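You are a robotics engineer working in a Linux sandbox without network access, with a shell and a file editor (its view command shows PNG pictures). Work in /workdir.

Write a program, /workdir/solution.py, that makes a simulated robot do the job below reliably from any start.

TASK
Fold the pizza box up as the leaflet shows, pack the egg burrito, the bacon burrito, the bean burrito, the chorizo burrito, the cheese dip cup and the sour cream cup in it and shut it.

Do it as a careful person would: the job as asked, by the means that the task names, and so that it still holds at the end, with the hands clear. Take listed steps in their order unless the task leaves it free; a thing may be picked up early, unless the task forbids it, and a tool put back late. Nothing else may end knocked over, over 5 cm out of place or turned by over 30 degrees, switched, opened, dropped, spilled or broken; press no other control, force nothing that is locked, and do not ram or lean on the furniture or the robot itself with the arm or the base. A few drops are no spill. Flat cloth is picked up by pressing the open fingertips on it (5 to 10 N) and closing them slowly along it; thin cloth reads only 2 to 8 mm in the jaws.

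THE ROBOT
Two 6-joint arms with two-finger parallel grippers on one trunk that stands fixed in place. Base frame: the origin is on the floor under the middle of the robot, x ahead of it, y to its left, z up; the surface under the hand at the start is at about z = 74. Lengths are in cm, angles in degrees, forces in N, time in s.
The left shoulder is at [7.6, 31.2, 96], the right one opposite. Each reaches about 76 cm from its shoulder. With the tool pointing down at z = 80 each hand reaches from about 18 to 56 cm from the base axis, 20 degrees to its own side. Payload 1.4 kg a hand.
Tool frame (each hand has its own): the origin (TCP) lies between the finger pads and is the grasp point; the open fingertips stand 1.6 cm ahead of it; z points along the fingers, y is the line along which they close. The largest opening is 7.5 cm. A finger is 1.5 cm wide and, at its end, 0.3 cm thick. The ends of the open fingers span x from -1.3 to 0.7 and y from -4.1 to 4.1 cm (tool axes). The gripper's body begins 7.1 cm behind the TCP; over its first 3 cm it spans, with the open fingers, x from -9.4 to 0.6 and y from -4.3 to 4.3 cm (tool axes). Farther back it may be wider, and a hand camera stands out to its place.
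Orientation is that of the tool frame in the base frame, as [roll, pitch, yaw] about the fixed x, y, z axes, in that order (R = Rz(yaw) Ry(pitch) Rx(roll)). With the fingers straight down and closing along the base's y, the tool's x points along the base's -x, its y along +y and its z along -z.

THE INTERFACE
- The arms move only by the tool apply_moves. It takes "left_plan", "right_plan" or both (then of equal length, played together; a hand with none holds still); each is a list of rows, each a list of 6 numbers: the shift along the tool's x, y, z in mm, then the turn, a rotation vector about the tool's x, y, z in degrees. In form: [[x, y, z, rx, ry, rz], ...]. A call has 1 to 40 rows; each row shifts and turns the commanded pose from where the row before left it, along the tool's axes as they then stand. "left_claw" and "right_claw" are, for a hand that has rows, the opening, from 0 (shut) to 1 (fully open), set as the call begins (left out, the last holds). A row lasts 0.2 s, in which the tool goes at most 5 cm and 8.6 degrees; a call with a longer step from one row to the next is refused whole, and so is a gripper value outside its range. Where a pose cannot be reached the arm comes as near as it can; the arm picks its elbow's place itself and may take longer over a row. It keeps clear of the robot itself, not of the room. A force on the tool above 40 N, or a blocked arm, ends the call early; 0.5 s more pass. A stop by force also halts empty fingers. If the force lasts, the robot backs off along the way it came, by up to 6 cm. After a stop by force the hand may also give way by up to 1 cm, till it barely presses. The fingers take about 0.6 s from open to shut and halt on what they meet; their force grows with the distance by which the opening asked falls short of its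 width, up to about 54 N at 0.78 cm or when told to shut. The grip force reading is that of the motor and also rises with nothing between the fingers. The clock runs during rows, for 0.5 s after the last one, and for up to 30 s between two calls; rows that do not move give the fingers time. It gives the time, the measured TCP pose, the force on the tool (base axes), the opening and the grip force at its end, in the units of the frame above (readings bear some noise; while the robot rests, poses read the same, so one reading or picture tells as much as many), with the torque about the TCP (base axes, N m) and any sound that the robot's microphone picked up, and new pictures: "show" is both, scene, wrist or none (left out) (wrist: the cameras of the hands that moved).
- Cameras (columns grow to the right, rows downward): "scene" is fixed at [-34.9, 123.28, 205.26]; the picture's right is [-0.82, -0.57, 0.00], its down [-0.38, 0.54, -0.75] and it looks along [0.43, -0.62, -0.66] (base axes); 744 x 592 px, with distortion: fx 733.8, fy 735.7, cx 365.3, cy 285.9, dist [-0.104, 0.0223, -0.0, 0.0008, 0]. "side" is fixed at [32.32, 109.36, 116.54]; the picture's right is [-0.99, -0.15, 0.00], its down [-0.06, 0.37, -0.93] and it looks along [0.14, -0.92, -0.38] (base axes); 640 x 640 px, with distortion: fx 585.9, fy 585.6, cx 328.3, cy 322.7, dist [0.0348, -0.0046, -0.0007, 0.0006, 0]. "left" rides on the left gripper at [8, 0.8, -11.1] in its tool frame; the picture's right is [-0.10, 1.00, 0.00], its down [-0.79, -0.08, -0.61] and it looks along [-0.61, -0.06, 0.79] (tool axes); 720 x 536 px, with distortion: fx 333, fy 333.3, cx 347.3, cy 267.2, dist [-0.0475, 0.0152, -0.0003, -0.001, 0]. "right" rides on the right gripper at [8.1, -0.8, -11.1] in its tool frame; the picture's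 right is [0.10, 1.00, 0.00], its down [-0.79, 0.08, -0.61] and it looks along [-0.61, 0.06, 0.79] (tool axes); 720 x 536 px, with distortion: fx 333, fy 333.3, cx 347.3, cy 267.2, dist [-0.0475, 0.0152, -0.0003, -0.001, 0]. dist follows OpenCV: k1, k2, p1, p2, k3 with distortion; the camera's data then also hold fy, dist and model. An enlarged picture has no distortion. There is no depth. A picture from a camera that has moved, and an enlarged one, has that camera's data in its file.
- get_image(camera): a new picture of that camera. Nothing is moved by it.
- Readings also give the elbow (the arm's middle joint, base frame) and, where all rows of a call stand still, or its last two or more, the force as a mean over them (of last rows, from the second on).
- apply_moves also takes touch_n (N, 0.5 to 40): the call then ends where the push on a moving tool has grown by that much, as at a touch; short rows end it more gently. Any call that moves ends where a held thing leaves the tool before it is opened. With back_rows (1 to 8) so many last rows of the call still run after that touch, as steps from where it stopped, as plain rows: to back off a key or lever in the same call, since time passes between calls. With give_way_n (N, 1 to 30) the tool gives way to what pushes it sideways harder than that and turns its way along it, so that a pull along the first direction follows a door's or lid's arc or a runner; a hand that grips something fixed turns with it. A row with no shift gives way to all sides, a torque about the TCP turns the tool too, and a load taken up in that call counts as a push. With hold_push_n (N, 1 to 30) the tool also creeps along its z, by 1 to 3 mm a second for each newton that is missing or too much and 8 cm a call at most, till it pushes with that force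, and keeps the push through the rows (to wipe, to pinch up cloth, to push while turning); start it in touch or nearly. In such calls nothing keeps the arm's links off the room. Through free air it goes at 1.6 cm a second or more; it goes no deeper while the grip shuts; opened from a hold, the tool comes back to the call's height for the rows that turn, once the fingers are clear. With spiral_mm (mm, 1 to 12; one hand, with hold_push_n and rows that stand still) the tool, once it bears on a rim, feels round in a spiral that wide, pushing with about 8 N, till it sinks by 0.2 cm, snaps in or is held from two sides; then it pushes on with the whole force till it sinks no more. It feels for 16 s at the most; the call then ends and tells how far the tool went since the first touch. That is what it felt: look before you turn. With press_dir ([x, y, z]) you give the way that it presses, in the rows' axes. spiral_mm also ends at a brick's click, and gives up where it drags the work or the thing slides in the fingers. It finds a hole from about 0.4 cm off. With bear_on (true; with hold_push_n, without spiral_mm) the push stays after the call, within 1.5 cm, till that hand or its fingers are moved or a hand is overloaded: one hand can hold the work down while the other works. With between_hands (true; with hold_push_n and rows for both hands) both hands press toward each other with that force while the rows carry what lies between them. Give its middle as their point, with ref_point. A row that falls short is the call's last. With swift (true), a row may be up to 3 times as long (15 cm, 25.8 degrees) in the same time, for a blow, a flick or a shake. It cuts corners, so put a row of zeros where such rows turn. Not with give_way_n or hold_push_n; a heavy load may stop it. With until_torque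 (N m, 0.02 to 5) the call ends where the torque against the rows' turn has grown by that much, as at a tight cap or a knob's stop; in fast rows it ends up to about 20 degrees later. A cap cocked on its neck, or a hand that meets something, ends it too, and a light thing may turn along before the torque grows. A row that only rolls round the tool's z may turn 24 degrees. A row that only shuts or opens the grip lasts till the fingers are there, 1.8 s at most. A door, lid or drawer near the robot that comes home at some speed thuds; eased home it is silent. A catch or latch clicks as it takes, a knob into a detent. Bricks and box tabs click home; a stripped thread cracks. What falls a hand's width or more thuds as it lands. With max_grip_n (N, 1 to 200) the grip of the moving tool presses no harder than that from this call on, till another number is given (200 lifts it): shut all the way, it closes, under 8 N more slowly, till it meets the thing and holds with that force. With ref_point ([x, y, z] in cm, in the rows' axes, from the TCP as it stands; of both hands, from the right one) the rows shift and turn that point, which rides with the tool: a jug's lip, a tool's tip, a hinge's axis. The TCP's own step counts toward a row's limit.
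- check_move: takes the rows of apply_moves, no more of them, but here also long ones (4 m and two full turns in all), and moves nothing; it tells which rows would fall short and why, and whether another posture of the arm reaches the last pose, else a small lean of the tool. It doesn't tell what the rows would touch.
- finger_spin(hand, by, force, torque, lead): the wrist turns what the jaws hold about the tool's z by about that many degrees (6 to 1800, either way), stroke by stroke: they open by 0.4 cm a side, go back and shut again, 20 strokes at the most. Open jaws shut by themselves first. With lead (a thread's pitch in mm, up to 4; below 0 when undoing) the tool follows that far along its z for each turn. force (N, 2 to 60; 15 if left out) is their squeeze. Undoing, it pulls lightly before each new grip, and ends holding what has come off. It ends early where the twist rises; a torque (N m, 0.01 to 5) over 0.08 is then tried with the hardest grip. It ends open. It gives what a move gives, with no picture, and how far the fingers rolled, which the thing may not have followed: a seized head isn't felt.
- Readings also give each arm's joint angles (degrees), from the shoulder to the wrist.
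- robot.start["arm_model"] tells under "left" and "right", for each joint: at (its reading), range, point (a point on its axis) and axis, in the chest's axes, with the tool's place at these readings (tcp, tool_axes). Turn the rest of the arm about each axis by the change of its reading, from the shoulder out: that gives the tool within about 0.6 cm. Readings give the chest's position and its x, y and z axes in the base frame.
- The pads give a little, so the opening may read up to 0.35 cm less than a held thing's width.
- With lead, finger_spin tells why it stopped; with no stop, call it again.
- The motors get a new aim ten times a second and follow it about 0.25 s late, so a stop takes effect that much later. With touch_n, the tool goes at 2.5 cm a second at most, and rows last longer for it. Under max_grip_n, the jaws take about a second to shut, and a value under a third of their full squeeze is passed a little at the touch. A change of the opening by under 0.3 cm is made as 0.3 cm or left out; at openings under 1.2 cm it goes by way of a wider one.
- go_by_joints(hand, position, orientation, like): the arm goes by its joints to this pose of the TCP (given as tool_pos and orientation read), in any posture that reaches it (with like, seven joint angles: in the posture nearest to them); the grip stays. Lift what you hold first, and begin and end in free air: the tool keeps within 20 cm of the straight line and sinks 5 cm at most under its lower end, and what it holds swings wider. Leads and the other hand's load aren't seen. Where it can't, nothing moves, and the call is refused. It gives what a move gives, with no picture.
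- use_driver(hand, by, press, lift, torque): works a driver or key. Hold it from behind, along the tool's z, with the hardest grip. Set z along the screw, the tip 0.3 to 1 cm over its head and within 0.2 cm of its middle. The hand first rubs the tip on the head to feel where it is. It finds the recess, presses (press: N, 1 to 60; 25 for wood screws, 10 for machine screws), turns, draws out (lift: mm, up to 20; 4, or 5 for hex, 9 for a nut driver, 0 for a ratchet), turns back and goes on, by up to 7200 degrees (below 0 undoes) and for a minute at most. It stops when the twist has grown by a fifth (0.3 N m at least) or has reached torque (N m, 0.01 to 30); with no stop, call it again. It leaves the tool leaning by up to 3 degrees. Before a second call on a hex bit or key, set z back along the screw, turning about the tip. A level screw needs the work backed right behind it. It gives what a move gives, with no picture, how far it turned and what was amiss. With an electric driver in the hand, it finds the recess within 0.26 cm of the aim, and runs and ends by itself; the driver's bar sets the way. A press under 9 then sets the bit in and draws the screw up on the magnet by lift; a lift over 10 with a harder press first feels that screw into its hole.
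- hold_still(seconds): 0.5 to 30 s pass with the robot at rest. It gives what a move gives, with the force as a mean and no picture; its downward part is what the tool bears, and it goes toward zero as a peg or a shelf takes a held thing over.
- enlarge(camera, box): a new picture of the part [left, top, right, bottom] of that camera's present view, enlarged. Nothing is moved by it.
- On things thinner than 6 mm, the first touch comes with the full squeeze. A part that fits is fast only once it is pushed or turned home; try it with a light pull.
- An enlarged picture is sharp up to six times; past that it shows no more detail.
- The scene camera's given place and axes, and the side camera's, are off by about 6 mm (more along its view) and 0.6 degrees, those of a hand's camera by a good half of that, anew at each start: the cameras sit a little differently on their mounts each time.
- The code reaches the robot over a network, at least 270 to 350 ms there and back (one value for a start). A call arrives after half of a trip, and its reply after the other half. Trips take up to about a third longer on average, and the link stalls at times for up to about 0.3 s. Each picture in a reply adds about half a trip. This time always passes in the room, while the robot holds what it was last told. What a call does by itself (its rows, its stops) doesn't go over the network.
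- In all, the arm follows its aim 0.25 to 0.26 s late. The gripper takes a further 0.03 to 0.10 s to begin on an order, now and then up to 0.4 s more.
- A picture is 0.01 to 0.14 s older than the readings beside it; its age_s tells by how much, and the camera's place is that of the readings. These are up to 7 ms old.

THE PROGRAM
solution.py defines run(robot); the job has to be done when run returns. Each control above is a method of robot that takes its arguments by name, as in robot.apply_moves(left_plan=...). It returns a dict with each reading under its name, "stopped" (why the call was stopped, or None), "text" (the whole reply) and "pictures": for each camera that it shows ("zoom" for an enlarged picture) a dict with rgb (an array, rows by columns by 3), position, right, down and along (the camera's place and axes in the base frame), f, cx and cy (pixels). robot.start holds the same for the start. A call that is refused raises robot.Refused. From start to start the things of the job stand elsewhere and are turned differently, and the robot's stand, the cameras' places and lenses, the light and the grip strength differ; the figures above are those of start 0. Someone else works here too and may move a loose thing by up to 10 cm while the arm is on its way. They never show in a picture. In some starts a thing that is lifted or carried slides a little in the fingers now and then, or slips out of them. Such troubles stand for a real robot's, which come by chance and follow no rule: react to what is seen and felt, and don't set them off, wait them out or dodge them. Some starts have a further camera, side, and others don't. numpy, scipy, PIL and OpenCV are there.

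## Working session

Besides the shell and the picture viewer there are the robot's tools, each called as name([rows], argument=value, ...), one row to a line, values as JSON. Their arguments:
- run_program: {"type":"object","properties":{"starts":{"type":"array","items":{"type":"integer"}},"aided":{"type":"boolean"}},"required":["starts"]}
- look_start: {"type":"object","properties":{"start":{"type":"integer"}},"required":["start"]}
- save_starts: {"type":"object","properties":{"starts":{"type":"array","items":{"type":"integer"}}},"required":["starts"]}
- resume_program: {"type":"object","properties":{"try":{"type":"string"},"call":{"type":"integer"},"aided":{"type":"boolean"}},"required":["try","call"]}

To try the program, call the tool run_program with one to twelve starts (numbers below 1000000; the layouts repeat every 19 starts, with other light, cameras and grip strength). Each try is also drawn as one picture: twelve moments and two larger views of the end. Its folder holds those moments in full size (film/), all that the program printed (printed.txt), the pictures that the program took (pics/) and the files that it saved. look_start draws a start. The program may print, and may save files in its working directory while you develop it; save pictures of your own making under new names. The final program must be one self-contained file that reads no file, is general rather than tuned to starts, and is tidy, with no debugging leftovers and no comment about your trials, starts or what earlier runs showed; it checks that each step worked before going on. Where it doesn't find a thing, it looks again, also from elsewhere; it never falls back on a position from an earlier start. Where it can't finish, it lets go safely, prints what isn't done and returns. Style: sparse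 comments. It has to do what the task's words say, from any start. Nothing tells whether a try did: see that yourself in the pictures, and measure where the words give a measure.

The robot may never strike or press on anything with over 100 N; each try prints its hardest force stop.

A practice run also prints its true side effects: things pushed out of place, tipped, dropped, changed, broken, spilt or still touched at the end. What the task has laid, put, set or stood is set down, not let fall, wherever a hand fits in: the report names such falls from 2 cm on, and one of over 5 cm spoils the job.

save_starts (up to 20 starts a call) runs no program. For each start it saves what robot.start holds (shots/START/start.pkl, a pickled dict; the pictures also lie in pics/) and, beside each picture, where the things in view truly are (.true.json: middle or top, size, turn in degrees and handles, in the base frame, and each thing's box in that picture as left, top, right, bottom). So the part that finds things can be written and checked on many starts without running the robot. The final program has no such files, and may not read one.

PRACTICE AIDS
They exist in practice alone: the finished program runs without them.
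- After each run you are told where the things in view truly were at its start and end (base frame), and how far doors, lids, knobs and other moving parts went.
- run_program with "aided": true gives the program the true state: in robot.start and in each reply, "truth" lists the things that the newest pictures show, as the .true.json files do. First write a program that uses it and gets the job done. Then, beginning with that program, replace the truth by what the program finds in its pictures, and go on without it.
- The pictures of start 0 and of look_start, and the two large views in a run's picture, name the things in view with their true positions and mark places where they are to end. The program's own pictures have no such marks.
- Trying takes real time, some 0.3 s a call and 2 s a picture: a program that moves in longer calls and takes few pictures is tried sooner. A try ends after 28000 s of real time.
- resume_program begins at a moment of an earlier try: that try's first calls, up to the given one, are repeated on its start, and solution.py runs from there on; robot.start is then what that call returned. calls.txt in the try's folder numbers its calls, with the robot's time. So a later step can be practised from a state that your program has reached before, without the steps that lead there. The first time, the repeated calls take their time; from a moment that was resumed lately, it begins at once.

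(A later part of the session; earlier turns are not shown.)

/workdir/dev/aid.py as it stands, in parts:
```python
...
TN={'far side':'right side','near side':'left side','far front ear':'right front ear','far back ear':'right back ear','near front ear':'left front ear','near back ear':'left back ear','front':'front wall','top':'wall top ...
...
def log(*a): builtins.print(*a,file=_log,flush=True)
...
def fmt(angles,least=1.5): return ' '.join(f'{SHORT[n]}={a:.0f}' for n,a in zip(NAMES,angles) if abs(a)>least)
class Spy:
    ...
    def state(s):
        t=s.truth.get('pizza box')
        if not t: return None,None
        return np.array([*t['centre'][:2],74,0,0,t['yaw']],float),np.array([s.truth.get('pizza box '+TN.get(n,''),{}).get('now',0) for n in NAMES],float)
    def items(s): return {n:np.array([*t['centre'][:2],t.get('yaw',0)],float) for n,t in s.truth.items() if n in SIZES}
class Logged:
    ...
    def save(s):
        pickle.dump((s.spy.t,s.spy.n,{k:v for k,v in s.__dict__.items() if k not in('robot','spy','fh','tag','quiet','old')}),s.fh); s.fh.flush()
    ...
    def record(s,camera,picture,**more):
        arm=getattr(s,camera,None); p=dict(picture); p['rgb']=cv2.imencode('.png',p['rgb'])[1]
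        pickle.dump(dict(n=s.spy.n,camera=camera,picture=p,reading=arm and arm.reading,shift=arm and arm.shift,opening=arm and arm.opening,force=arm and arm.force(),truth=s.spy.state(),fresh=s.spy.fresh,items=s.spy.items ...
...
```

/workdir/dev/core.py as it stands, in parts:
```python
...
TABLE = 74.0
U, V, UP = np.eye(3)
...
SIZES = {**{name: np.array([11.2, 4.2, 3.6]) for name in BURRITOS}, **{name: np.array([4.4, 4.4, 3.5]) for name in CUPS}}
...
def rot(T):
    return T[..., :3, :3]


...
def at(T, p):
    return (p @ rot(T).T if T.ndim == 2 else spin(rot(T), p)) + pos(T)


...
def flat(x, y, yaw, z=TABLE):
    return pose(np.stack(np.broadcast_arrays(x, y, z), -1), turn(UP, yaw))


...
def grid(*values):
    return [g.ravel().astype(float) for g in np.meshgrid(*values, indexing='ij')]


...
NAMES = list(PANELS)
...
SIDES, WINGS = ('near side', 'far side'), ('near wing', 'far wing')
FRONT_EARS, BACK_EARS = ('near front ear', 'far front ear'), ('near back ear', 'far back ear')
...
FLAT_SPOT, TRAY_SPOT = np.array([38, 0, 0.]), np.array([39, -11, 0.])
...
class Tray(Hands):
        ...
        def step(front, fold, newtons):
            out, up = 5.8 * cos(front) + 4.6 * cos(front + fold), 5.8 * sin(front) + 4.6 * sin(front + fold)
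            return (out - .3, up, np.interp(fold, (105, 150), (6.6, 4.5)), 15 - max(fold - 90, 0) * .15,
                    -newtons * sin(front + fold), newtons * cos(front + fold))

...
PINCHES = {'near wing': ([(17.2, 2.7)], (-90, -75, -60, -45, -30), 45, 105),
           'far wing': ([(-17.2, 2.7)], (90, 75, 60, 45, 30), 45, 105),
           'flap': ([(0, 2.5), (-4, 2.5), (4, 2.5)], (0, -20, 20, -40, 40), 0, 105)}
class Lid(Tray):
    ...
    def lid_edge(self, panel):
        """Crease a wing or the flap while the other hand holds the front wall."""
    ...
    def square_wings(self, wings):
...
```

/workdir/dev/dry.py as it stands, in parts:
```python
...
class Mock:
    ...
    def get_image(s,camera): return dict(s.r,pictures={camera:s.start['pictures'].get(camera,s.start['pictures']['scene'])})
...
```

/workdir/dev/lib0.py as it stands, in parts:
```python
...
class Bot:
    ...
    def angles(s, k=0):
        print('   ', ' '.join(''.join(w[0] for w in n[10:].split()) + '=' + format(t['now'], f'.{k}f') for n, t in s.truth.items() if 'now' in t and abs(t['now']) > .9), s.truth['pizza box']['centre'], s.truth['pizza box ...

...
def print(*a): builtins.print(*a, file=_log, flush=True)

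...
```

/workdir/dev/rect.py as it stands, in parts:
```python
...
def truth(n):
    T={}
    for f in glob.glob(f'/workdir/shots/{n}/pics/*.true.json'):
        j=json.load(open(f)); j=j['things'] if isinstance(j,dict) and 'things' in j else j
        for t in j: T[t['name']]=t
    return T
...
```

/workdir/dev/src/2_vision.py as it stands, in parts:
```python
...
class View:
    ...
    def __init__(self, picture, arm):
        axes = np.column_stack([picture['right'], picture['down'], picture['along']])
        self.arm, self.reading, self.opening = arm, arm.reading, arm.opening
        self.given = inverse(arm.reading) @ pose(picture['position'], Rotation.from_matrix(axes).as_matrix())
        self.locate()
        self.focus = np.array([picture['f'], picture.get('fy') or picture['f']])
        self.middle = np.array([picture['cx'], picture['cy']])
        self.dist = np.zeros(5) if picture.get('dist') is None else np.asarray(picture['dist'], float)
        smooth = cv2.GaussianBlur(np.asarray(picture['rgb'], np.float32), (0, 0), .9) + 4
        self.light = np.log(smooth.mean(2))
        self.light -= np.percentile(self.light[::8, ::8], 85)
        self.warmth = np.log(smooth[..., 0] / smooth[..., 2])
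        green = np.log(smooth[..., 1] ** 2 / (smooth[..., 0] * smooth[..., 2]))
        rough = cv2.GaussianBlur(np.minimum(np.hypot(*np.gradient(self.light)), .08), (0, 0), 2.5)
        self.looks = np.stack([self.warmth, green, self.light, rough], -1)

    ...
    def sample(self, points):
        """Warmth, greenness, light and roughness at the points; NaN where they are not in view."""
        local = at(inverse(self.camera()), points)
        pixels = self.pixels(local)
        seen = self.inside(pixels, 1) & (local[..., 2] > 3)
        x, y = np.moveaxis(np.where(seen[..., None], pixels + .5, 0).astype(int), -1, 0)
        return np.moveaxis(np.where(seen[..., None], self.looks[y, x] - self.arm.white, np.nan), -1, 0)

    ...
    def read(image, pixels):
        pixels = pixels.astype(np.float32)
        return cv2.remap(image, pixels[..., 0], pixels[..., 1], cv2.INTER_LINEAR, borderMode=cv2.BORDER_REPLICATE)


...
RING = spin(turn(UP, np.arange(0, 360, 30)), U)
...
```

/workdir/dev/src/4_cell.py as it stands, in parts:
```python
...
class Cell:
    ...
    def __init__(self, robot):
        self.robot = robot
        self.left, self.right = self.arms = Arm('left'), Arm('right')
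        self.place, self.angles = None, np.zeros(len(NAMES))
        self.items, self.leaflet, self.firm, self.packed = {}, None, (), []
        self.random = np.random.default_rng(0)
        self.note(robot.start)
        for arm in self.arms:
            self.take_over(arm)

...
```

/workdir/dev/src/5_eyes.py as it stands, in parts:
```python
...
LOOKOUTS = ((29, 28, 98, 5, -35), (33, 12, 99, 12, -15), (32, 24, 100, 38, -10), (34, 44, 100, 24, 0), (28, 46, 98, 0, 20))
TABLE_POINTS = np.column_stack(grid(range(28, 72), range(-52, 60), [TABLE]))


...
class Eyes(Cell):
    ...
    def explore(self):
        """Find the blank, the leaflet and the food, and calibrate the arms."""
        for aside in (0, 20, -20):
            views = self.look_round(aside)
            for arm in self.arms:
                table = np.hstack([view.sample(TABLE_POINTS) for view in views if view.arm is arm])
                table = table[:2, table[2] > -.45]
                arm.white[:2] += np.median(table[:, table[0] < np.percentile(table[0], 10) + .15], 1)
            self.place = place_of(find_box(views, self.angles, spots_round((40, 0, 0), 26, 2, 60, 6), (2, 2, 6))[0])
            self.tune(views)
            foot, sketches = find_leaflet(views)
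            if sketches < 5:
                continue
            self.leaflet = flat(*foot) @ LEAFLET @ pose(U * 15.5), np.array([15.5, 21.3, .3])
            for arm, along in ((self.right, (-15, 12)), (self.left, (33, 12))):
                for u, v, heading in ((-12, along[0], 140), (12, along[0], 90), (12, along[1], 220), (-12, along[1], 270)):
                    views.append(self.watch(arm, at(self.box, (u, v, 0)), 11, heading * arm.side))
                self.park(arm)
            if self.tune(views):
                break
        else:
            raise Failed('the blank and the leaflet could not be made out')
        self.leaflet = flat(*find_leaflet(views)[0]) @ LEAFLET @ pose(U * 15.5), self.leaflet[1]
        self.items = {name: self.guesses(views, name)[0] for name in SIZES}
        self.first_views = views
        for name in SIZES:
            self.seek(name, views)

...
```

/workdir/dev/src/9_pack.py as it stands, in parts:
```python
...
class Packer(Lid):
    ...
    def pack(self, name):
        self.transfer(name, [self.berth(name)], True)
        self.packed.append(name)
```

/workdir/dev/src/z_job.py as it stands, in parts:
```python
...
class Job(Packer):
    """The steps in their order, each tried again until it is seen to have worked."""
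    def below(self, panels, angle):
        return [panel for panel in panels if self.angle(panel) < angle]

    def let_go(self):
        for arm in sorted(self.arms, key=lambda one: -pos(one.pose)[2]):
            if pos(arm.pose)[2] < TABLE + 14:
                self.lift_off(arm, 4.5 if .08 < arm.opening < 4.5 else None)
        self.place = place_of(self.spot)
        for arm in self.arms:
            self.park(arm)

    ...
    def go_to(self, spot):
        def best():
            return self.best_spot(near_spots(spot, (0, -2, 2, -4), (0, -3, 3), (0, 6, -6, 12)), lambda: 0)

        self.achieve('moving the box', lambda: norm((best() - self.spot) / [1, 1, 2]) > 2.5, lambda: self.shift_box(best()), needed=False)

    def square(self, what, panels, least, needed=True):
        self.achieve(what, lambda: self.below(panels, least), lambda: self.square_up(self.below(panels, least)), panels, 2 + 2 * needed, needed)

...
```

```bash
cd /workdir && cat dev/src/9_pack.py dev/src/z_job.py; echo ------; cat dev/aid.py dev/mk.py dev/viz.py dev/lab.py dev/dry.py; cat dev/py dev/m dev/lg.sh
```

```text
# ---------------------------------------------------------------- the food

# Where each thing goes in the box frame.
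BERTHS = dict(zip(BURRITOS + CUPS, [(-2.9, 7.7), (-2.9, 3.), (-2.9, -1.7), (-2.9, -6.3), (6., 4.2), (6., -3.6)]))


def grasps(name):
    """Tool poses for taking and for setting down a thing that stands at the origin, and what speaks against each."""
    if name in BURRITOS:
        heading, pitch, roll = grid((0, 180), range(-54, 55, 6), range(-48, 49, 6))
    else:
        heading, pitch, roll = grid(range(0, 360, 10), range(-55, 56, 5), (0, -10, 10))
    R = turn(UP, heading) @ turn(U, roll) @ turn(V, pitch) @ DOWN
    middle = UP * (1.8 if name in BURRITOS else 2.4)
    depth = np.minimum(.8, (middle[2] - .4 - 2 * sin(abs(roll))) / cos(roll))
    spot = TIP - np.outer(np.maximum(depth, .2), UP)
    level = turn(UP, heading) @ turn(V, pitch) @ DOWN
    return touch(middle, R, spot), touch(middle, level, spot), (pitch / 30) ** 2 + (roll / (20 if name in BURRITOS else 8)) ** 2


def core_of(name):
    """The middles of balls that fill the thing."""
    return np.outer((-3.5, 0, 3.5) if name in BURRITOS else (0,), U) + UP * 1.9


def graded(room, cost):
    return np.minimum(room, 1.5) - cost + np.where(room < 0, room * 10 - 30, 0)


class Packer(Lid):
    """Moving the food."""

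    def taking(self, arm, name, spot):
        """The score of each grasp for taking the thing up at the spot."""
        holds, _, cost = grasps(name)
        grips = flat(*spot) @ holds
        ways = np.stack([grips @ pose(UP * -7), grips, pose(UP * 3) @ grips], 1)
        return graded(self.room(arm, ways, 6., skip=[name], free=0, others=[]).min(1), cost)

    def setting(self, arm, name, spot, berth):
        """The score of each grasp for setting the thing down at the spot."""
        ways = pose(np.outer([8, .9] if berth else [4, 0], UP)) @ flat(*spot) @ grasps(name)[1][:, None]
        skip = [name, *(self.packed if berth else ())]
        return graded(self.room(arm, ways, 4.7 if berth else 6., skip=skip, free=6 * berth, others=[]).min(1), 0)

    def transfer_plan(self, name, spots, berth):
        """The best hand, grasp and spot for moving the thing; earlier spots are preferred."""
        plans = []
        for arm in self.arms:
            taking = self.taking(arm, name, self.items[name])
            for i, spot in enumerate(spots if taking.max() > -60 else ()):
                for extra in (0, 180) if name in BURRITOS else range(0, 360, 45):
                    scores = taking + self.setting(arm, name, spot + UP * extra, berth) - i * .1
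                    plans.append((scores.max(), arm, scores.argmax(), spot + UP * extra * (name in BURRITOS), flat(*spot + UP * extra)))
        if not plans:
            raise Failed(f'the {name} is out of reach')
        return max(plans, key=lambda plan: plan[0])

    def take(self, arm, name, hold):
        known = self.items[name]
        self.travel(arm, flat(*known) @ hold @ pose(UP * -7), 7.)
        arm.bias = np.zeros(3)
        spot, like = find_item(self.view(arm), name, known, 12)
        spot[2] = known[2] + (spot[2] - known[2] + 90) % 180 - 90
        if like < .25 or norm((spot - known) / [1, 1, 8]) > 3:
            self.seek(name)
            raise Failed(f'the {name} has moved')
        self.items[name] = spot
        grip = flat(*spot) @ hold
        self.move(arm, grip @ pose(UP * -4), opening=6.2)
        self.settle(arm, grip @ pose(UP * -3.5))
        self.move(arm, arm.goal @ pose(UP * 3.5), 6)
        self.move(arm, arm.goal, 9, 0, 5.5)
        arm.load = np.column_stack([at(inverse(hold), core_of(name)), np.full(len(core_of(name)), 2.2)])
        del self.items[name]
        self.move(arm, pose(UP * 3) @ grip, 5)

    def transfer(self, name, spots, berth=False):
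        score, arm, grasp, spot, frame = self.transfer_plan(name, spots, berth)
        hold, rest = (poses[self.viable(arm, (score, grasp))] for poses in grasps(name)[:2])
        end, source = pose(UP * (.9 if berth else .1)) @ frame @ rest, self.items[name]
        self.park(self.other(arm))
        try:
            self.take(arm, name, hold)
            if arm.opening > 3:
                self.travel(arm, pose(UP * (7 if berth else 3)) @ end)
            if arm.opening > 3:
                end = self.aim(arm, end) if berth else end
                self.settle(arm, pose(UP * 3) @ end)
                self.move(arm, pose(UP * -3) @ arm.goal, 5)
        except Failed:
            if arm.load is None or arm.opening > 3:
                self.items.setdefault(name, source)
                raise
        held, arm.load = arm.opening > 3, None
        self.items[name] = spot if held else np.array([*pos(arm.pose)[:2], source[2]])
        self.set_grip(arm, arm.opening + (.7 if berth else 2) if held else 5.)
        self.move(arm, pose(UP * 7) @ arm.goal, 4)
        if not held:
            self.seek(name)
            raise Failed(f'the {name} slipped')
        return arm

    def work_blocks(self):
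        """Where the card and the hands go while the box is folded."""
        blocks = [(flat(*spot) @ pose(V * 9.5), np.array([18, 33.5, 9])) for spot in np.linspace(self.spot, FLAT_SPOT, 4)]
        return blocks + [(flat(38, 9, 0), np.array([22, 39, 9]))]

    def in_the_way(self):
        return [name for name, spot in self.items.items()
                if min(block_gap(at(flat(*spot), core_of(name)), 2.2, block) for block in self.work_blocks()) < 0]

    def set_aside(self):
        """Move one of the things that are in the way to a free part of the table."""
        name = max(self.in_the_way(), key=lambda one: max(self.taking(arm, one, self.items[one]).max() for arm in self.arms))
        side = 1 if self.items[name][1] > 8 else -1
        spots = np.column_stack(grid(range(24, 60, 2), np.arange(34, 68, 2) * side, range(0, 180, 30 if name in BURRITOS else 180)))
        cores = at(flat(*spots.T)[:, None], core_of(name))
        gap = np.min([block_gap(cores, 2.2, block) for block in [self.leaflet, *self.item_blocks([name])]], 0)
        outside = np.min([block_gap(cores, 2.2, block) for block in self.work_blocks()], 0)
        warmth, _, light, _ = np.stack([view.sample(at(flat(*spots.T)[:, None], RING * 7.5)) for view in self.first_views], 1)
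        bare = np.where(np.isfinite(light), np.where((light > -.55) & (warmth > -.09), 1, -1), 0).sum(0) > 0
        cost = (abs(norm(spots[:, :2] - (6, 30 * side)) - 38) * .1 + np.maximum(4.5 - gap, 0) * 3 + np.maximum(1.5 - outside, 0) * 4
                + np.maximum(12 - bare.sum(1), 0) ** 2 * .5 + abs(spots[:, 1]) * .02 + 100 * (gap < 1))
        self.transfer(name, spots[np.argsort(cost)[:12:2]])

    def berth(self, name):
        return np.array([*at(self.box, np.array([*BERTHS[name], 0]))[:2], self.place[5]])

    def pack(self, name):
        self.transfer(name, [self.berth(name)], True)
        self.packed.append(name)
# ---------------------------------------------------------------- the job

class Job(Packer):
    """The steps in their order, each tried again until it is seen to have worked."""

    def below(self, panels, angle):
        return [panel for panel in panels if self.angle(panel) < angle]

    def let_go(self):
        for arm in sorted(self.arms, key=lambda one: -pos(one.pose)[2]):
            if pos(arm.pose)[2] < TABLE + 14:
                self.lift_off(arm, 4.5 if .08 < arm.opening < 4.5 else None)
        self.place = place_of(self.spot)
        for arm in self.arms:
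            self.park(arm)

    def achieve(self, what, missing, step, panels=(), tries=4, needed=True):
        for _ in range(tries):
            if not missing():
                return
            try:
                step()
            except Failed as trouble:
                print(f'{what}: {trouble}')
                self.let_go()
                self.inspect(self.right, *panels)
        if needed and missing():
            raise Failed(what)

    def go_to(self, spot):
        def best():
            return self.best_spot(near_spots(spot, (0, -2, 2, -4), (0, -3, 3), (0, 6, -6, 12)), lambda: 0)

        self.achieve('moving the box', lambda: norm((best() - self.spot) / [1, 1, 2]) > 2.5, lambda: self.shift_box(best()), needed=False)

    def square(self, what, panels, least, needed=True):
        self.achieve(what, lambda: self.below(panels, least), lambda: self.square_up(self.below(panels, least)), panels, 2 + 2 * needed, needed)

    def fold_tray(self):
        self.achieve('clearing the table', self.in_the_way, self.set_aside, tries=12, needed=False)
        self.achieve('raising the side walls', lambda: self.below(SIDES, 50), self.side_wall, SIDES, 12)
        self.go_to(FLAT_SPOT)
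        self.square('squaring the side walls', SIDES, 84, False)
        self.square('folding the front ears', FRONT_EARS, 72)
        self.achieve('raising the front wall', lambda: self.below(['front'], 28), self.front_wall, FRONT)
        self.achieve('locking the front wall', lambda: self.below(FRONT, 76), self.lock_front, FRONT)
        self.firm = SIDES + FRONT_EARS + FRONT
        for panel in self.firm:
            self.expect(panel, 90)
------
"""practice harness: logging, truth, resume"""
import sys,pickle,glob,time,builtins,copy,traceback
sys.path.insert(0,'/workdir/dev')
import core
from core import *
np.set_printoptions(suppress=True,precision=1,linewidth=200)
TN={'far side':'right side','near side':'left side','far front ear':'right front ear','far back ear':'right back ear','near front ear':'left front ear','near back ear':'left back ear','front':'front wall','top':'wall top','inner':'inner wall','back':'back wall','lid':'lid','far wing':'right lid wing','near wing':'left lid wing','flap':'lid flap'}
SHORT={n:''.join(w[0] for w in n.split()) if ' ' in n else n for n in NAMES}
_log=open('log.txt','w'); _txt=open('text.txt','w')
def log(*a): builtins.print(*a,file=_log,flush=True)
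core.print=lambda *a,**k:(log('PRINT',*a),builtins.print(*a,**k))
def fmt(angles,least=1.5): return ' '.join(f'{SHORT[n]}={a:.0f}' for n,a in zip(NAMES,angles) if abs(a)>least)
class Spy:
    def __init__(s,robot):
        s.r=robot; s.start=robot.start; s.Refused=robot.Refused; s.n=0; s.truth={}; s.fresh=set(); s.take(robot.start); s.cell=None; s.t=robot.start['t']
    def take(s,r):
        if r.get('truth'): s.fresh={t['name'] for t in r['truth']}
        for t in r.get('truth') or []: s.truth[t['name']]=t
        s.t=r.get('t',getattr(s,'t',0)) or getattr(s,'t',0)
    def __getattr__(s,name):
        def call(**k):
            r=getattr(s.r,name)(**k); s.n+=1; s.take(r); builtins.print('#',s.n,name,r['text'],file=_txt,flush=True)
            if name=='apply_moves':
                extra=[l for l in r['text'].split('\n') if l and not l.startswith(('left_','right_','t:','chest','head','left joints','right joints','stops so far'))]
                if extra: log('   TXT',s.n,extra)
            return r
        return call
    def state(s):
        t=s.truth.get('pizza box')
        if not t: return None,None
        return np.array([*t['centre'][:2],74,0,0,t['yaw']],float),np.array([s.truth.get('pizza box '+TN.get(n,''),{}).get('now',0) for n in NAMES],float)
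    def items(s): return {n:np.array([*t['centre'][:2],t.get('yaw',0)],float) for n,t in s.truth.items() if n in SIZES}
class Logged:
    quiet=False; tag=''
    def __init__(s,robot,resume=None):
        s.spy=Spy(robot); s.old=None
        if robot.start['t']>0:
            for f in sorted(glob.glob('/workdir/runs/*/state.pkl'))[::-1]:
                S=[]; fh=open(f,'rb')
                try:
                    while 1: S.append(pickle.load(fh))
                except EOFError: pass
                c=[x for x in S if x[0]<=robot.start['t']+.06]
                if c and robot.start['t']-c[-1][0]<8 and all(norm(robot.start[b.name+'_tool_pos']-pos(b.reading))<.3 for b in c[-1][2]['arms']):
                    s.old=c[-1]; log('resumed from',f,c[-1][1]); break
            else: log('resumed without state')
        super().__init__(s.spy); s.spy.cell=s
        if s.old:
            for a,b in zip(s.arms,s.old[2]['arms']): b.__dict__={**a.__dict__,**b.__dict__}
            s.__dict__.update(s.old[2])
        s.spy.n+=resume or 0
        s.fh=open('state.pkl','wb')
    def take_over(s,arm):
        if not s.old or hasattr(s,'fh'): super().take_over(arm)
    def save(s):
        pickle.dump((s.spy.t,s.spy.n,{k:v for k,v in s.__dict__.items() if k not in('robot','spy','fh','tag','quiet','old')}),s.fh); s.fh.flush()
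    def move(s,arm,*a,**k):
        ok=super().move(arm,*a,**k); s.save(); f=sys._getframe(1); names=[]
        while f and len(names)<2: names.append(f'{f.f_code.co_name}:{f.f_lineno}'); f=f.f_back
        if not s.quiet:
            B=inverse(s.box) if s.place is not None else np.eye(4)
            log(f"#{s.spy.n} {'<'.join(names)} {arm.name[0]} tip={at(B@arm.pose,TIP)} F={rot(B)@arm.force()} w={arm.opening:.2f} g={arm.grip:.0f}"+('' if ok else ' STOP'))
        return ok
    def record(s,camera,picture,**more):
        arm=getattr(s,camera,None); p=dict(picture); p['rgb']=cv2.imencode('.png',p['rgb'])[1]
        pickle.dump(dict(n=s.spy.n,camera=camera,picture=p,reading=arm and arm.reading,shift=arm and arm.shift,opening=arm and arm.opening,force=arm and arm.force(),truth=s.spy.state(),fresh=s.spy.fresh,items=s.spy.items(),raw=s.spy.truth.get('pizza box'),**more),open(f'look_{s.spy.n:04d}.pkl','wb'))
def load(run,pat='*'):
    for f in sorted(glob.glob(f'/workdir/runs/{run}*/look_{pat}.pkl')):
        d=pickle.load(open(f,'rb')); d['picture']['rgb']=cv2.imdecode(d['picture']['rgb'],1); d['file']=f; yield d
CAL={10:dict(left=([.96,-1.88,2.63,-3.64,.51,-1.37],(-.4,-.2,.5)),right=([.57,.61,-.55,1.06,3.03,1.09],(-.1,.5,-.1)))}
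class Aided(Logged):
    def setup(s,start=None):
        if start in CAL:
            for a in s.arms: a.offsets,a.shift=map(np.array,CAL[start][a.name])
        s.dry=type(s.spy.r).__name__=='Mock'; s.items=s.items or s.spy.items()
        if s.place is None: s.place,s.angles=s.spy.state()
    def look(s,arm,*a,**k):
        c=getattr(arm,'name',arm); p=s.robot.get_image(camera=c)['pictures'][c]
        if s.dry: return
        s.record(c,p,place=s.place.copy(),angles=s.angles.copy(),offsets=getattr(arm,'offsets',None)); pl,an=s.spy.state(); t=s.spy.truth['pizza box']
        if t['tilt']<2: s.place=pl
        elif s.angle('back')<s.angle('lid')+20 and abs(s.place[3])>1:
            s.place=pl; s.place[3]=-t['tilt']; s.place[2]=t['centre'][2]-.15
        s.items.update({n:x for n,x in s.spy.items().items() if n in s.spy.fresh and n in s.items})
        for i,n in enumerate(NAMES):
            if 'pizza box '+TN.get(n,'') in s.spy.fresh: s.angles[i]=an[i]
        if 'pizza box lid' in s.spy.fresh and 'pizza box back wall' not in s.spy.fresh and t['tilt']<2:
            b=np.arange(0,100,.2); k=at(inverse(s.box),s.spy.truth['pizza box lid']['centre']); l=s.angle('lid')
            s.expect('back',b[np.hypot(10.66+5.5*cos(b)+10.15*cos(b+l)-k[1],.15+5.5*sin(b)+10.15*sin(b+l)-k[2]).argmin()])
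        log(f'#{s.spy.n} LOOK',c[0],fmt(s.angles),t['centre'],t['yaw'],t['tilt']); s.save()
    def choose(s,arm,ways,*a,**k):
        b,sc=super().choose(arm,ways,*a,**k); f=sys._getframe(1)
        if f.f_code.co_name=='pick_way': f=f.f_back
        if getattr(s,'mute',0): return b,sc
        R=rot(ways[b,min(1,ways.shape[1]-1)]); log(f'   choose {f.f_code.co_name} {arm.name[0]} {sc:.1f} z={np.round(R[:,2],2).tolist()} x={np.round(R[:,0],2).tolist()}'); return b,sc
    def best_spot(s,*a):
        s.mute=1; r=super().best_spot(*a); s.mute=0; log('   spot',r); return r
import glob,sys
open('/workdir/dev/core.py','w').write('\n\n'.join(open(f).read() for f in sorted(glob.glob('/workdir/dev/src/*.py'))))
import sys; sys.path.insert(0,'/workdir/dev')
from core import *
def draw(view,state,im=None,col=(255,0,0),allp=False):
    im=np.ascontiguousarray(im)
    F=frames_in_camera(view,state)
    if allp:
        P=at(F[EDGE_PANEL],EDGE_POINT); vis=card_depth(F,P)>1-.5/norm(P); px=view.pixels(P)[vis&(P[:,2]>2)]
    else: px=outline_in_view(view,F)[2]
    for p in px: cv2.circle(im,(int(p[0]*8),int(p[1]*8)),8,col,-1,cv2.LINE_AA,3)
    return im
def sheet(ims,cols,W,name='/tmp/a.png'):
    o=[]; H=int(W*.75)
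    for im in ims:
        s=min(W/im.shape[1],H/im.shape[0]); r=cv2.resize(im,None,fx=s,fy=s,interpolation=cv2.INTER_AREA); c=np.zeros((H,W,3),np.uint8); c[:r.shape[0],:r.shape[1]]=r[:H,:W]; o.append(c)
    while len(o)%cols: o.append(o[0]*0)
    cv2.imwrite(name,np.vstack([np.hstack(o[i:i+cols]) for i in range(0,len(o),cols)]))
def label(im,t): cv2.putText(im,t,(5,26),0,.9,(0,0,255),2); return im
def tool(S,h): return pose(S[h+'_tool_pos'],Rotation.from_euler('xyz',S[h+'_orientation'],degrees=True).as_matrix())
np.set_printoptions(suppress=True,precision=2,linewidth=200)
def view_of(d,arms):
    a=arms.get(d['camera'])
    if a: a.reading=d['reading']
    return View(d['picture'],a)
def calib(D,n=99,noise=(1.5,-1,2)):
    arms={h:Arm(h) for h in('left','right')}; S=[]; pl=D[0]['truth'][0]+[noise[0],noise[1],0,0,0,noise[2]]
    for h,a in arms.items():
        Dh=[d for d in D if d['camera']==h]
        sh=[mount_shift(view_of(d,arms),d['opening']) for d in Dh[:n+4]]; a.shift=np.median([x for x in sh if x is not None],0); k=0
        for d in Dh:
            v=view_of(d,arms); x=np.zeros(27); x[PLACE]=pl; sp=np.zeros(27); sp[:6]=[3,3,3,1.5,1.5,1]
            f=fit_box(v,x,sp,(40,28,20,14,10,7,5,3.5,2.5,2,1.6))
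            if f.agree>100 and f.disagree<.25*f.agree and k<n: S.append((a,v,f)); k+=1
    return arms,calibrate(list(arms.values()),S,pl)
"""offline planning helper"""
import sys; sys.path.insert(0,'/workdir/dev')
from core import *
np.set_printoptions(suppress=True,precision=1,linewidth=200)
class Off(Packer):
    def __init__(s,place,up=(),**angles):
        s.left,s.right=s.arms=Arm('left'),Arm('right'); s.items={}; s.leaflet=None; s.angles=np.zeros(len(NAMES)); s.random=np.random.default_rng(0)
        s.place=np.array([place[0],place[1],74,0,0,place[2]],float)
        for a in s.arms: a.aim=a.reading=pose((27,46*a.side,100),DOWN)
        for n in up: s.expect(n,90)
        for n,a in angles.items(): s.expect(n.replace('_',' '),a)
    def why(s,arm,way,opening=0,skip=()):
        q,slack=arm.joints(way); m,r=arm.balls(q,opening)
        print('q',q[[0,len(q)//2,-1]].round().tolist()); print('slack',slack); print('bar',block_gap(m,r,CROSSBAR)); print('table',(m[...,4:,2]-r[4:]).min(-1)-74)
        for n,b in zip([n for n in NAMES if n not in skip],s.panel_blocks(skip)):
            g=block_gap(m[...,FINGER_BALLS:,:],r[FINGER_BALLS:],b)
            if g.min()<1: print(n,g)
TRAY=('far side','near side','far front ear','near front ear','front','top','inner','far back ear','near back ear')
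def leaf(x,y,a): return (flat(x,y,a)@pose(R=turn(V,-60))@pose((15.5,0,0)),np.array([15.5,21.3,.3]))
import sys,pickle,json,glob,os,runpy,time,numpy as np
from scipy.spatial.transform import Rotation as Rot
sys.path.insert(0,'/workdir/dev')
os.makedirs('/tmp/dry',exist_ok=True); os.chdir('/tmp/dry')
from rect import truth
n=sys.argv[1]
class Mock:
    Refused=Exception; dry=True
    def __init__(s):
        s.start=pickle.load(open(f'/workdir/shots/{n}/start.pkl','rb')); T=truth(n); s.c={}; s.k=0; s.rows=0
        if len(sys.argv)>2: x,y,a=map(float,sys.argv[2:5]); T['pizza box'].update(centre=[x,y,74.1],yaw=a)
        s.start['truth']=list(T.values()); s.r=dict(s.start); s.r['text']=''; s.r['stopped']=None; s.r.pop('truth')
    def apply_moves(s,**k):
        s.r=dict(s.r)
        for h in('left','right'):
            if h+'_plan' not in k: continue
            p,R=s.c.get(h) or (np.array(s.r[h+'_tool_pos']),Rot.from_euler('xyz',s.r[h+'_orientation'],degrees=True).as_matrix())
            assert 1<=len(k[h+'_plan'])<=40
            for r in k[h+'_plan']:
                assert np.linalg.norm(r[:3])<=50 and np.linalg.norm(r[3:])<=8.6,('step',h,r)
                p=p+R@np.array(r[:3])/10; R=R@Rot.from_rotvec(r[3:],degrees=True).as_matrix()
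            s.c[h]=(p,R); s.rows+=len(k[h+'_plan'])+4
            s.r[h+'_tool_pos']=list(p); s.r[h+'_orientation']=list(Rot.from_matrix(R).as_euler('xyz',degrees=True))
            s.k+=1; s.r[h+'_wrist_torque']=R@[(-1)**s.k*.8,0,0]
            if h+'_claw' in k: s.r[h+'_gripper_width']=k[h+'_claw']*7.5
        return s.r
    def get_image(s,camera): return dict(s.r,pictures={camera:s.start['pictures'].get(camera,s.start['pictures']['scene'])})
    def go_by_joints(s,**k): return s.r
    def hold_still(s,seconds): return s.r
m=Mock(); t=time.time(); runpy.run_path('/workdir/solution.py')['run'](m); print('dry ok',m.k,'calls',round(m.rows*.2),'s sim',round(time.time()-t),'s cpu')
#!/bin/bash
PYTHONPATH=$PYTHONPATH:/workdir/dev python3 "$@"
#!/usr/bin/env python3
# usage: m [run] [first:last] [cols] [width]  -> /tmp/a.png from look_*.pkl
import sys,glob,pickle,cv2,numpy as np
sys.path.insert(0,'/workdir/dev')
from viz import sheet,label
a=sys.argv[1:]+[None]*4
d=sorted(glob.glob(f'/workdir/runs/{a[0] if a[0] not in(None,"-") else ""}*'))[-1]
lo,hi=map(int,(a[1] or '0:9999').split(':')); ims=[]
for f in sorted(glob.glob(d+'/look_*.pkl')):
    n=int(f[-8:-4])
    if lo<=n<=hi:
        x=pickle.load(open(f,'rb')); ims.append(label(np.ascontiguousarray(cv2.imdecode(x['picture']['rgb'],1)[...,::-1]),f"{n} {x['camera'][0]}"))
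sheet(ims,int(a[2] or 4),int(a[3] or 360)); print(d,len(ims))
#!/bin/bash
d=$(ls -d /workdir/runs/* | tail -1); [ -n "$1" ] && d=$(ls -d /workdir/runs/$1* | tail -1)
echo $d; sed 's/\[ */[/g; s/  */ /g; s/:[0-9]*</</' $d/log.txt | grep -v "${2:-travel<}" | cut -c1-190
```

```bash
cd /workdir && df -h /workdir | tail -1; du -sh runs; free -m; sed -n 1,200p runs/069_start10/log.txt | cut -c1-150 | grep -v 'travel<' | tail -60; cat solution.py | head -40
```

```text
/dev/vda        252G  2.8G   79G   4% /
1.2G	runs
               total        used        free      shared  buff/cache   available
Mem:            3984         337        3583          13         287        3647
Swap:              0           0           0
#130 LOOK r fs=89 ns=89 ffe=90 fbe=88 nfe=90 nbe=88 front=90 top=91 inner=88 back=11 fw=95 nw=98 flap=54 [38.8, -10.6, 74.1] 0.0 0
   choose park r 2.5 z=[0.0, 0.0, -1.0] x=[-0.78, 0.62, 0.0]
#131 travel:650<park:659 r tip=[-12.4 -35.7  20.3] F=[ 0.1 -0.1  1.4] w=4.93 g=0
#132 travel:650<transfer:997 l tip=[21.8 40.   6.4] F=[-0.5 -0.1 -0.7] w=6.15 g=0
#133 LOOK l fs=89 ns=89 ffe=90 fbe=88 nfe=90 nbe=88 front=90 top=91 inner=88 back=11 fw=95 nw=98 flap=54 [38.8, -10.6, 74.1] 0.0 0
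#134 settle:561<transfer:1000 l tip=[22.2 39.6  5.1] F=[-0.3 -0.1 -0.9] w=6.15 g=0
#135 settle:566<transfer:1000 l tip=[22.4 39.5  5.1] F=[-0.4 -0.  -0.8] w=6.15 g=0
#136 settle:566<transfer:1000 l tip=[22.1 39.4  4.7] F=[-0.5  0.1 -0.2] w=6.15 g=0
#137 settle:566<transfer:1000 l tip=[22.1 39.4  4.7] F=[-0.5  0.2  0.1] w=6.15 g=0
#138 transfer:1001<pack:1026 l tip=[23.5 38.7  2. ] F=[-0.  -0.  -0.6] w=6.15 g=0
#139 LOOK l fs=89 ns=89 ffe=90 fbe=88 nfe=90 nbe=88 front=90 top=91 inner=88 back=11 fw=95 nw=98 flap=54 [38.8, -10.6, 74.1] 0.0 0
#140 transfer:1003<pack:1026 l tip=[23.6 38.5  2. ] F=[-0.2  0.1 -0.4] w=4.28 g=6
#141 transfer:1007<pack:1026 l tip=[23.2 38.5  4.5] F=[-0.   0.2  0.4] w=4.28 g=2
#142 LOOK l fs=89 ns=89 ffe=90 fbe=88 nfe=90 nbe=88 front=90 top=91 inner=88 back=11 fw=95 nw=98 flap=54 [38.8, -10.6, 74.1] 0.0 0
#143 travel:650<transfer:1010 l tip=[ 6.6  3.6 10. ] F=[ 0.  -0.3  0.3] w=4.28 g=3
#144 LOOK l fs=89 ns=89 ffe=90 fbe=88 nfe=90 nbe=88 front=90 top=91 inner=88 back=11 fw=95 nw=98 flap=54 [38.8, -10.6, 74.1] 0.0 0
#145 settle:561<transfer:1012 l tip=[6.2 3.9 5.8] F=[ 0.2 -0.5 -0.4] w=4.28 g=3
#146 settle:566<transfer:1012 l tip=[6.2 3.8 5.7] F=[ 0.1 -0.4 -0.4] w=4.28 g=3
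#147 transfer:1013<pack:1026 l tip=[6.5 3.6 3.7] F=[ 0.7 -1.2 -3.2] w=4.28 g=3
#148 set_grip:557<transfer:1015 l tip=[6.5 3.6 3.1] F=[ 0.2 -0.6 -1.2] w=5.00 g=0
#149 transfer:1016<pack:1026 l tip=[6.4 3.8 9.5] F=[-0.3 -0.1  0.3] w=5.00 g=0
#150 LOOK l fs=89 ns=89 ffe=90 fbe=88 nfe=90 nbe=88 front=90 top=91 inner=88 back=11 fw=95 nw=98 flap=54 [38.8, -10.6, 74.1] 0.0 0
   choose park r 2.5 z=[0.0, 0.0, -1.0] x=[-0.78, 0.62, 0.0]
#151 travel:650<park:659 r tip=[-12.3 -35.8  20.6] F=[ 0.1  0.1 -0.2] w=4.93 g=0
#152 travel:650<transfer:997 l tip=[30.7 43.2  5.9] F=[ 1.3 -0.1 -1.5] w=6.19 g=0
#153 LOOK l fs=89 ns=89 ffe=90 fbe=88 nfe=90 nbe=88 front=90 top=91 inner=88 back=11 fw=95 nw=98 flap=54 [38.8, -10.6, 74.1] 0.0 0
#154 settle:561<transfer:1000 l tip=[31.6 43.2  4.5] F=[ 0.2 -0.2 -0.8] w=6.19 g=0
#155 settle:566<transfer:1000 l tip=[31.7 43.1  4.6] F=[ 0.8 -0.3 -1.4] w=6.19 g=0
#156 settle:566<transfer:1000 l tip=[31.4 42.9  4.1] F=[ 0.7 -0.2 -1. ] w=6.19 g=0
#157 transfer:1001<pack:1026 l tip=[34.1 42.7  2.1] F=[ 0.9 -0.2 -1.5] w=6.19 g=0
#158 LOOK l fs=89 ns=89 ffe=90 fbe=88 nfe=90 nbe=88 front=90 top=91 inner=88 back=11 fw=95 nw=98 flap=54 [38.8, -10.6, 74.1] 0.0 0
#159 transfer:1003<pack:1026 l tip=[34.1 42.7  2. ] F=[ 1.6 -0.1 -1.6] w=4.01 g=7
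#160 transfer:1007<pack:1026 l tip=[34.  42.8  4.5] F=[-0.3 -0.   0.7] w=4.01 g=7
#161 LOOK l fs=89 ns=89 ffe=90 fbe=88 nfe=90 nbe=88 front=90 top=91 inner=88 back=11 fw=95 nw=98 flap=54 [38.8, -10.6, 74.1] 0.0 0
#162 travel:650<transfer:1010 l tip=[ 6.  -3.6  9.1] F=[-0.1 -0.4  0.2] w=4.01 g=7
#163 LOOK l fs=89 ns=89 ffe=90 fbe=88 nfe=90 nbe=88 front=90 top=91 inner=88 back=11 fw=95 nw=98 flap=54 [38.8, -10.6, 74.1] 0.0 0
#164 settle:561<transfer:1012 l tip=[ 6.4 -4.   5.9] F=[ 0.3 -1.  -0.4] w=4.01 g=6
#165 settle:566<transfer:1012 l tip=[ 6.3 -4.   5.8] F=[ 0.4 -1.2 -0.7] w=4.01 g=7
#166 transfer:1013<pack:1026 l tip=[ 6.4 -4.2  2.9] F=[ 0.2 -0.9 -0.6] w=4.01 g=6
#167 set_grip:557<transfer:1015 l tip=[ 6.5 -4.2  2.9] F=[-0.2 -0.4 -0.1] w=4.73 g=0
#168 transfer:1016<pack:1026 l tip=[ 6.6 -4.2  9.9] F=[-0.2 -0.4  0. ] w=4.73 g=0
#169 LOOK l fs=89 ns=89 ffe=90 fbe=88 nfe=90 nbe=88 front=90 top=91 inner=88 back=11 fw=95 nw=98 flap=54 [38.8, -10.6, 74.1] 0.0 0
#170 LOOK s fs=89 ns=89 ffe=90 fbe=88 nfe=90 nbe=88 front=90 top=91 inner=88 back=11 fw=95 nw=98 flap=54 [38.8, -10.6, 74.1] 0.0 0
   choose shut r 2.5 z=[0.0, 0.0, -1.0] x=[0.0, 1.0, 0.0]
   choose shut l 3.5 z=[0.0, -0.82, -0.57] x=[-0.97, -0.15, 0.21]
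   choose park r 2.5 z=[0.0, 0.0, -1.0] x=[-0.78, 0.62, 0.0]
#171 travel:650<park:659 r tip=[-12.3 -35.8  20.7] F=[ 0.   0.1 -1. ] w=4.93 g=0
#172 travel:650<shut:1048 l tip=[ 4.2 40.3  3.4] F=[-0.6  0.2 -0.2] w=0.00 g=42
#173 LOOK l fs=89 ns=89 ffe=90 fbe=88 nfe=90 nbe=88 front=90 top=91 inner=88 back=11 fw=95 nw=98 flap=54 [38.8, -10.6, 74.1] 0.0 0
#174 shut:1050<run:12 l tip=[ 4.  34.5  1.1] F=[-0.4 -0.2 -0.2] w=0.00 g=42
#175 LOOK l fs=89 ns=89 ffe=90 fbe=88 nfe=90 nbe=88 front=90 top=91 inner=88 back=11 fw=95 nw=98 flap=54 [38.8, -10.6, 74.1] 0.0 0
#176 shut:1054<run:12 l tip=[ 4.2 26.1 17.4] F=[-1.  -0.3 -0.1] w=0.00 g=43
#177 LOOK s fs=89 ns=89 ffe=90 fbe=88 nfe=90 nbe=88 front=90 top=91 inner=88 back=43 lid=7 fw=95 nw=98 flap=54 [38.8, -10.6, 74.1] 0.0 0
#178 shut:1054<run:12 l tip=[ 4.   6.7 17.9] F=[-0.2 -1.2 -0.5] w=0.00 g=42
#179 LOOK s fs=89 ns=89 ffe=90 fbe=90 nfe=90 nbe=90 front=90 top=91 inner=88 back=90 lid=18 fw=95 nw=98 flap=54 [38.8, -10.6, 74.1] 0.0 0
#180 shut:1054<run:12 l tip=[ 4.4  1.7 11.8] F=[-0.5 -0.2 -2.2] w=0.00 g=42
#181 LOOK s fs=89 ns=89 ffe=90 fbe=90 nfe=90 nbe=90 front=90 top=91 inner=88 back=90 lid=57 fw=95 nw=98 flap=54 [38.8, -10.6, 74.1] 0.0 0
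#182 travel:650<shut:1056 r tip=[ -0.1 -17.7  11.9] F=[-0.  -0.6  0.6] w=0.00 g=40
#183 shut:1057<run:12 l tip=[ 4.3  1.3 10. ] F=[-0.  -1.  -2.2] w=0.00 g=42
#184 settle:561<shut:1058 r tip=[  0.1 -14.6   7.7] F=[ 0.2 -0.7  0.7] w=0.00 g=39
import sys; sys.path.insert(0,'/workdir/dev')
from aid import *
class J(Aided,Packer): pass
def run(robot):
    s=J(robot); s.setup(10)
    s.leaflet=(flat(61.2,-0.7,7)@pose(R=turn(V,-60))@pose((15.5,0,0)),np.array([15.5,21.3,.3]))
    if s.dry:
        for n in ('far side','near side','far front ear','near front ear','front','top','inner','far back ear','near back ear'): s.expect(n,90)
        s.expect('back',16); s.expect('lid',2)
        for n in ('far wing','near wing','flap'): s.expect(n,52)
    s.take_over(s.right); s.flatten_wings(); s.look('scene')
    s.pack(); s.look("scene"); s.shut()
```

```bash
cd /workdir && python3 - <<'EOF'
import re
def sub(f,a,b):
    s=open(f).read(); assert s.count(a)==1,(f,a,s.count(a)); open(f,'w').write(s.replace(a,b))
sub('dev/src/2_vision.py',"self.looks = np.stack([self.warmth, green, self.light, rough], -1)","self.looks = np.stack([self.warmth, green, self.light, rough], -1).astype(np.float16)")
sub('dev/src/5_eyes.py',"""        self.first_views = views
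""","""        warmth, _, light, _ = np.stack([view.sample(GROUND) for view in views], 1)
        self.bare = np.where(np.isfinite(light), np.where((light > -.55) & (warmth > -.09), 1, -1), 0).sum(0) > 0
""")
sub('dev/src/5_eyes.py',"""TABLE_POINTS = np.column_stack(grid(range(28, 72), range(-52, 60), [TABLE]))
""","""GROUND = np.column_stack(grid(range(0, 90), range(-80, 80), [TABLE])).reshape(90, 160, 3)
""")
sub('dev/src/5_eyes.py',"view.sample(TABLE_POINTS)","view.sample(GROUND[28:72, 28:140].reshape(-1, 3))")
sub('dev/src/9_pack.py',"""        warmth, _, light, _ = np.stack([view.sample(at(flat(*spots.T)[:, None], RING * 7.5)) for view in self.first_views], 1)
        bare = np.where(np.isfinite(light), np.where((light > -.55) & (warmth > -.09), 1, -1), 0).sum(0) > 0
""","""        x, y, _ = np.moveaxis(at(flat(*spots.T)[:, None], RING * 7.5) - GROUND[0, 0], -1, 0).round().astype(int)
        bare = self.bare[x, y]
""")
sub('dev/src/4_cell.py',"self.items, self.leaflet, self.firm, self.packed = {}, None, (), []","self.items, self.leaflet, self.bare, self.firm, self.packed = {}, None, None, (), []")
open('dev/src/z_job.py','a').write('''
    def fold_lid(self):
        self.go_to(TRAY_SPOT)
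        self.square('folding the back ears', BACK_EARS, 72)
        self.achieve('raising the back wall', lambda: self.slope < 6, self.raise_lid, ['back'])
        for panel in PINCHES:
            self.achieve(f'folding the {panel}', lambda: self.below([panel], 30), lambda: self.lid_edge(panel), [panel])
        self.let_go()
        self.go_to(TRAY_SPOT)
        self.achieve('squaring the wings', lambda: self.below(WINGS, 84), lambda: self.square_wings(self.below(WINGS, 84)), WINGS, 3)

    def fill(self):
        self.go_to(TRAY_SPOT)
        for name in SIZES:
            self.achieve(f'packing the {name}', lambda: name not in self.packed, lambda: self.pack(name), tries=6)

    def close(self):
        self.achieve('shutting the box', lambda: self.slope < 172, self.shut, ['lid'])

    def work(self):
        try:
            for stage in (self.explore, self.fold_tray, self.fold_lid, self.fill, self.close):
                stage()
        except (Failed, self.robot.Refused) as trouble:
            print(f'Not done: {trouble}, and what comes after it.')
        self.let_go()


def run(robot):
    Job(robot).work()
''')
EOF
python3 dev/mk.py
cp dev/aid.py dev/old/aid_old.py
python3 - <<'EOF'
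s=open('/workdir/dev/aid.py').read()
s=s[:s.index('CAL={10')]
s=s.replace("r=getattr(s.r,name)(**k); s.n+=1;","r=getattr(s.r,name)(**k); s.n+=1; s.last=r;")
s=s.replace("if k not in('robot','spy','fh','tag','quiet','old')","if k not in('robot','spy','fh','tag','quiet','old','mute','peek','seen')")
s=s.replace("        if not s.quiet:\n","        if s.peek and names[0].split(':')[0] in s.peek: s.robot.get_image(camera=arm.name); s.record(arm.name,s.spy.last['pictures'][arm.name]); s.save(); names[0]+=' ['+fmt(s.spy.state()[1])+']'\n        if not s.quiet:\n")
s=s.replace("quiet=False; tag=''","quiet=False; tag=''; peek=(); mute=0")
s=s.replace("p['rgb']=cv2.imencode('.png',p['rgb'])[1]","p['rgb']=cv2.imencode('.jpg',p['rgb'],[cv2.IMWRITE_JPEG_QUALITY,97,cv2.IMWRITE_JPEG_SAMPLING_FACTOR,cv2.IMWRITE_JPEG_SAMPLING_FACTOR_444])[1]")
s+='''class J(Logged,Job):
    def view(s,arm):
        v=super().view(arm); s.seen=s.spy.n
        s.record(arm.name,s.spy.last['pictures'][arm.name],place=None if s.place is None else s.place.copy(),angles=s.angles.copy(),firm=s.firm,known=dict(s.items),arms=copy.deepcopy(s.arms)); s.save(); return v
    def true_text(s):
        pl,an=s.spy.state()
        if pl is None: return ''
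        an=[a if 'pizza box '+TN.get(n,'') in s.spy.fresh else 0 for n,a in zip(NAMES,an)]
        return f" | TRUE {pl[[0,1,5]]} t{s.spy.truth['pizza box']['tilt']} {fmt(an)}"
    def match(s,*a):
        f=super().match(*a); s.fitted=(int(f.agree),int(f.disagree)); return f
    def look(s,arm,loose=(),view=None):
        r=super().look(arm,loose,view); s.save()
        log(f'#{s.seen} LOOK {arm.name[0]} {s.fitted} {s.spot} b={arm.bias} {fmt(s.angles)}'+s.true_text()); return r
    def tune(s,views):
        ok=super().tune(views); log('TUNE',ok,len(views),s.spot,*[f'{a.offsets} {a.shift} {a.white*100}' for a in s.arms],s.true_text()); return ok
    def confirm(s,name,guess):
        ok=super().confirm(name,guess); log(f'#{s.seen} CONFIRM',name,ok,guess,s.items.get(name),'| TRUE',s.spy.items().get(name)); s.save(); return ok
    def choose(s,arm,ways,*a,**k):
        b,sc=super().choose(arm,ways,*a,**k); f=sys._getframe(1)
        if f.f_code.co_name=='pick_way': f=f.f_back
        if s.mute or f.f_code.co_name in('park','watch') and sc>-20: return b,sc
        R=rot(ways[b,min(1,ways.shape[1]-1)]); log(f'   choose {f.f_code.co_name} {arm.name[0]} {sc:.1f} z={np.round(R[:,2],2).tolist()} x={np.round(R[:,0],2).tolist()}'); return b,sc
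    def best_spot(s,*a):
        s.mute=1; r=super().best_spot(*a); s.mute=0; log('   spot',r); return r
    def transfer_plan(s,name,*a):
        r=super().transfer_plan(name,*a); log(f'   transfer {name} {r[1].name} {r[0]:.1f} from {s.items[name]} to {r[3]}'); return r
    def achieve(s,what,missing,step,*a,**k):
        def logged():
            log(f'STEP {what} #{s.spy.n} t={s.spy.t:.0f} cpu={time.process_time():.0f}'); step()
        return super().achieve(what,missing,logged,*a,**k)
    def stages(s,*names):
        try:
            for n in names: log(f'STAGE {n} #{s.spy.n} t={s.spy.t:.0f}'); getattr(s,n)()
            log(f'ALLDONE #{s.spy.n} t={s.spy.t:.0f} cpu={time.process_time():.0f}')
        except Failed as e: log('GAVE UP',e,f'#{s.spy.n}'); builtins.print('gave up',e)
        except Exception: log('CRASH',traceback.format_exc()); builtins.print(traceback.format_exc()[-400:])
'''
open('/workdir/dev/aid.py','w').write(s)
EOF
cat > solution.py <<'EOF'
import sys; sys.path.insert(0,'/workdir/dev')
from aid import *
def run(robot):
    s=J(robot); s.stages('explore')
EOF
cat > /tmp/t.py <<'EOF'
import aid
EOF
cd /tmp && /workdir/dev/py /tmp/t.py && echo ok
```

```text
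ok
```

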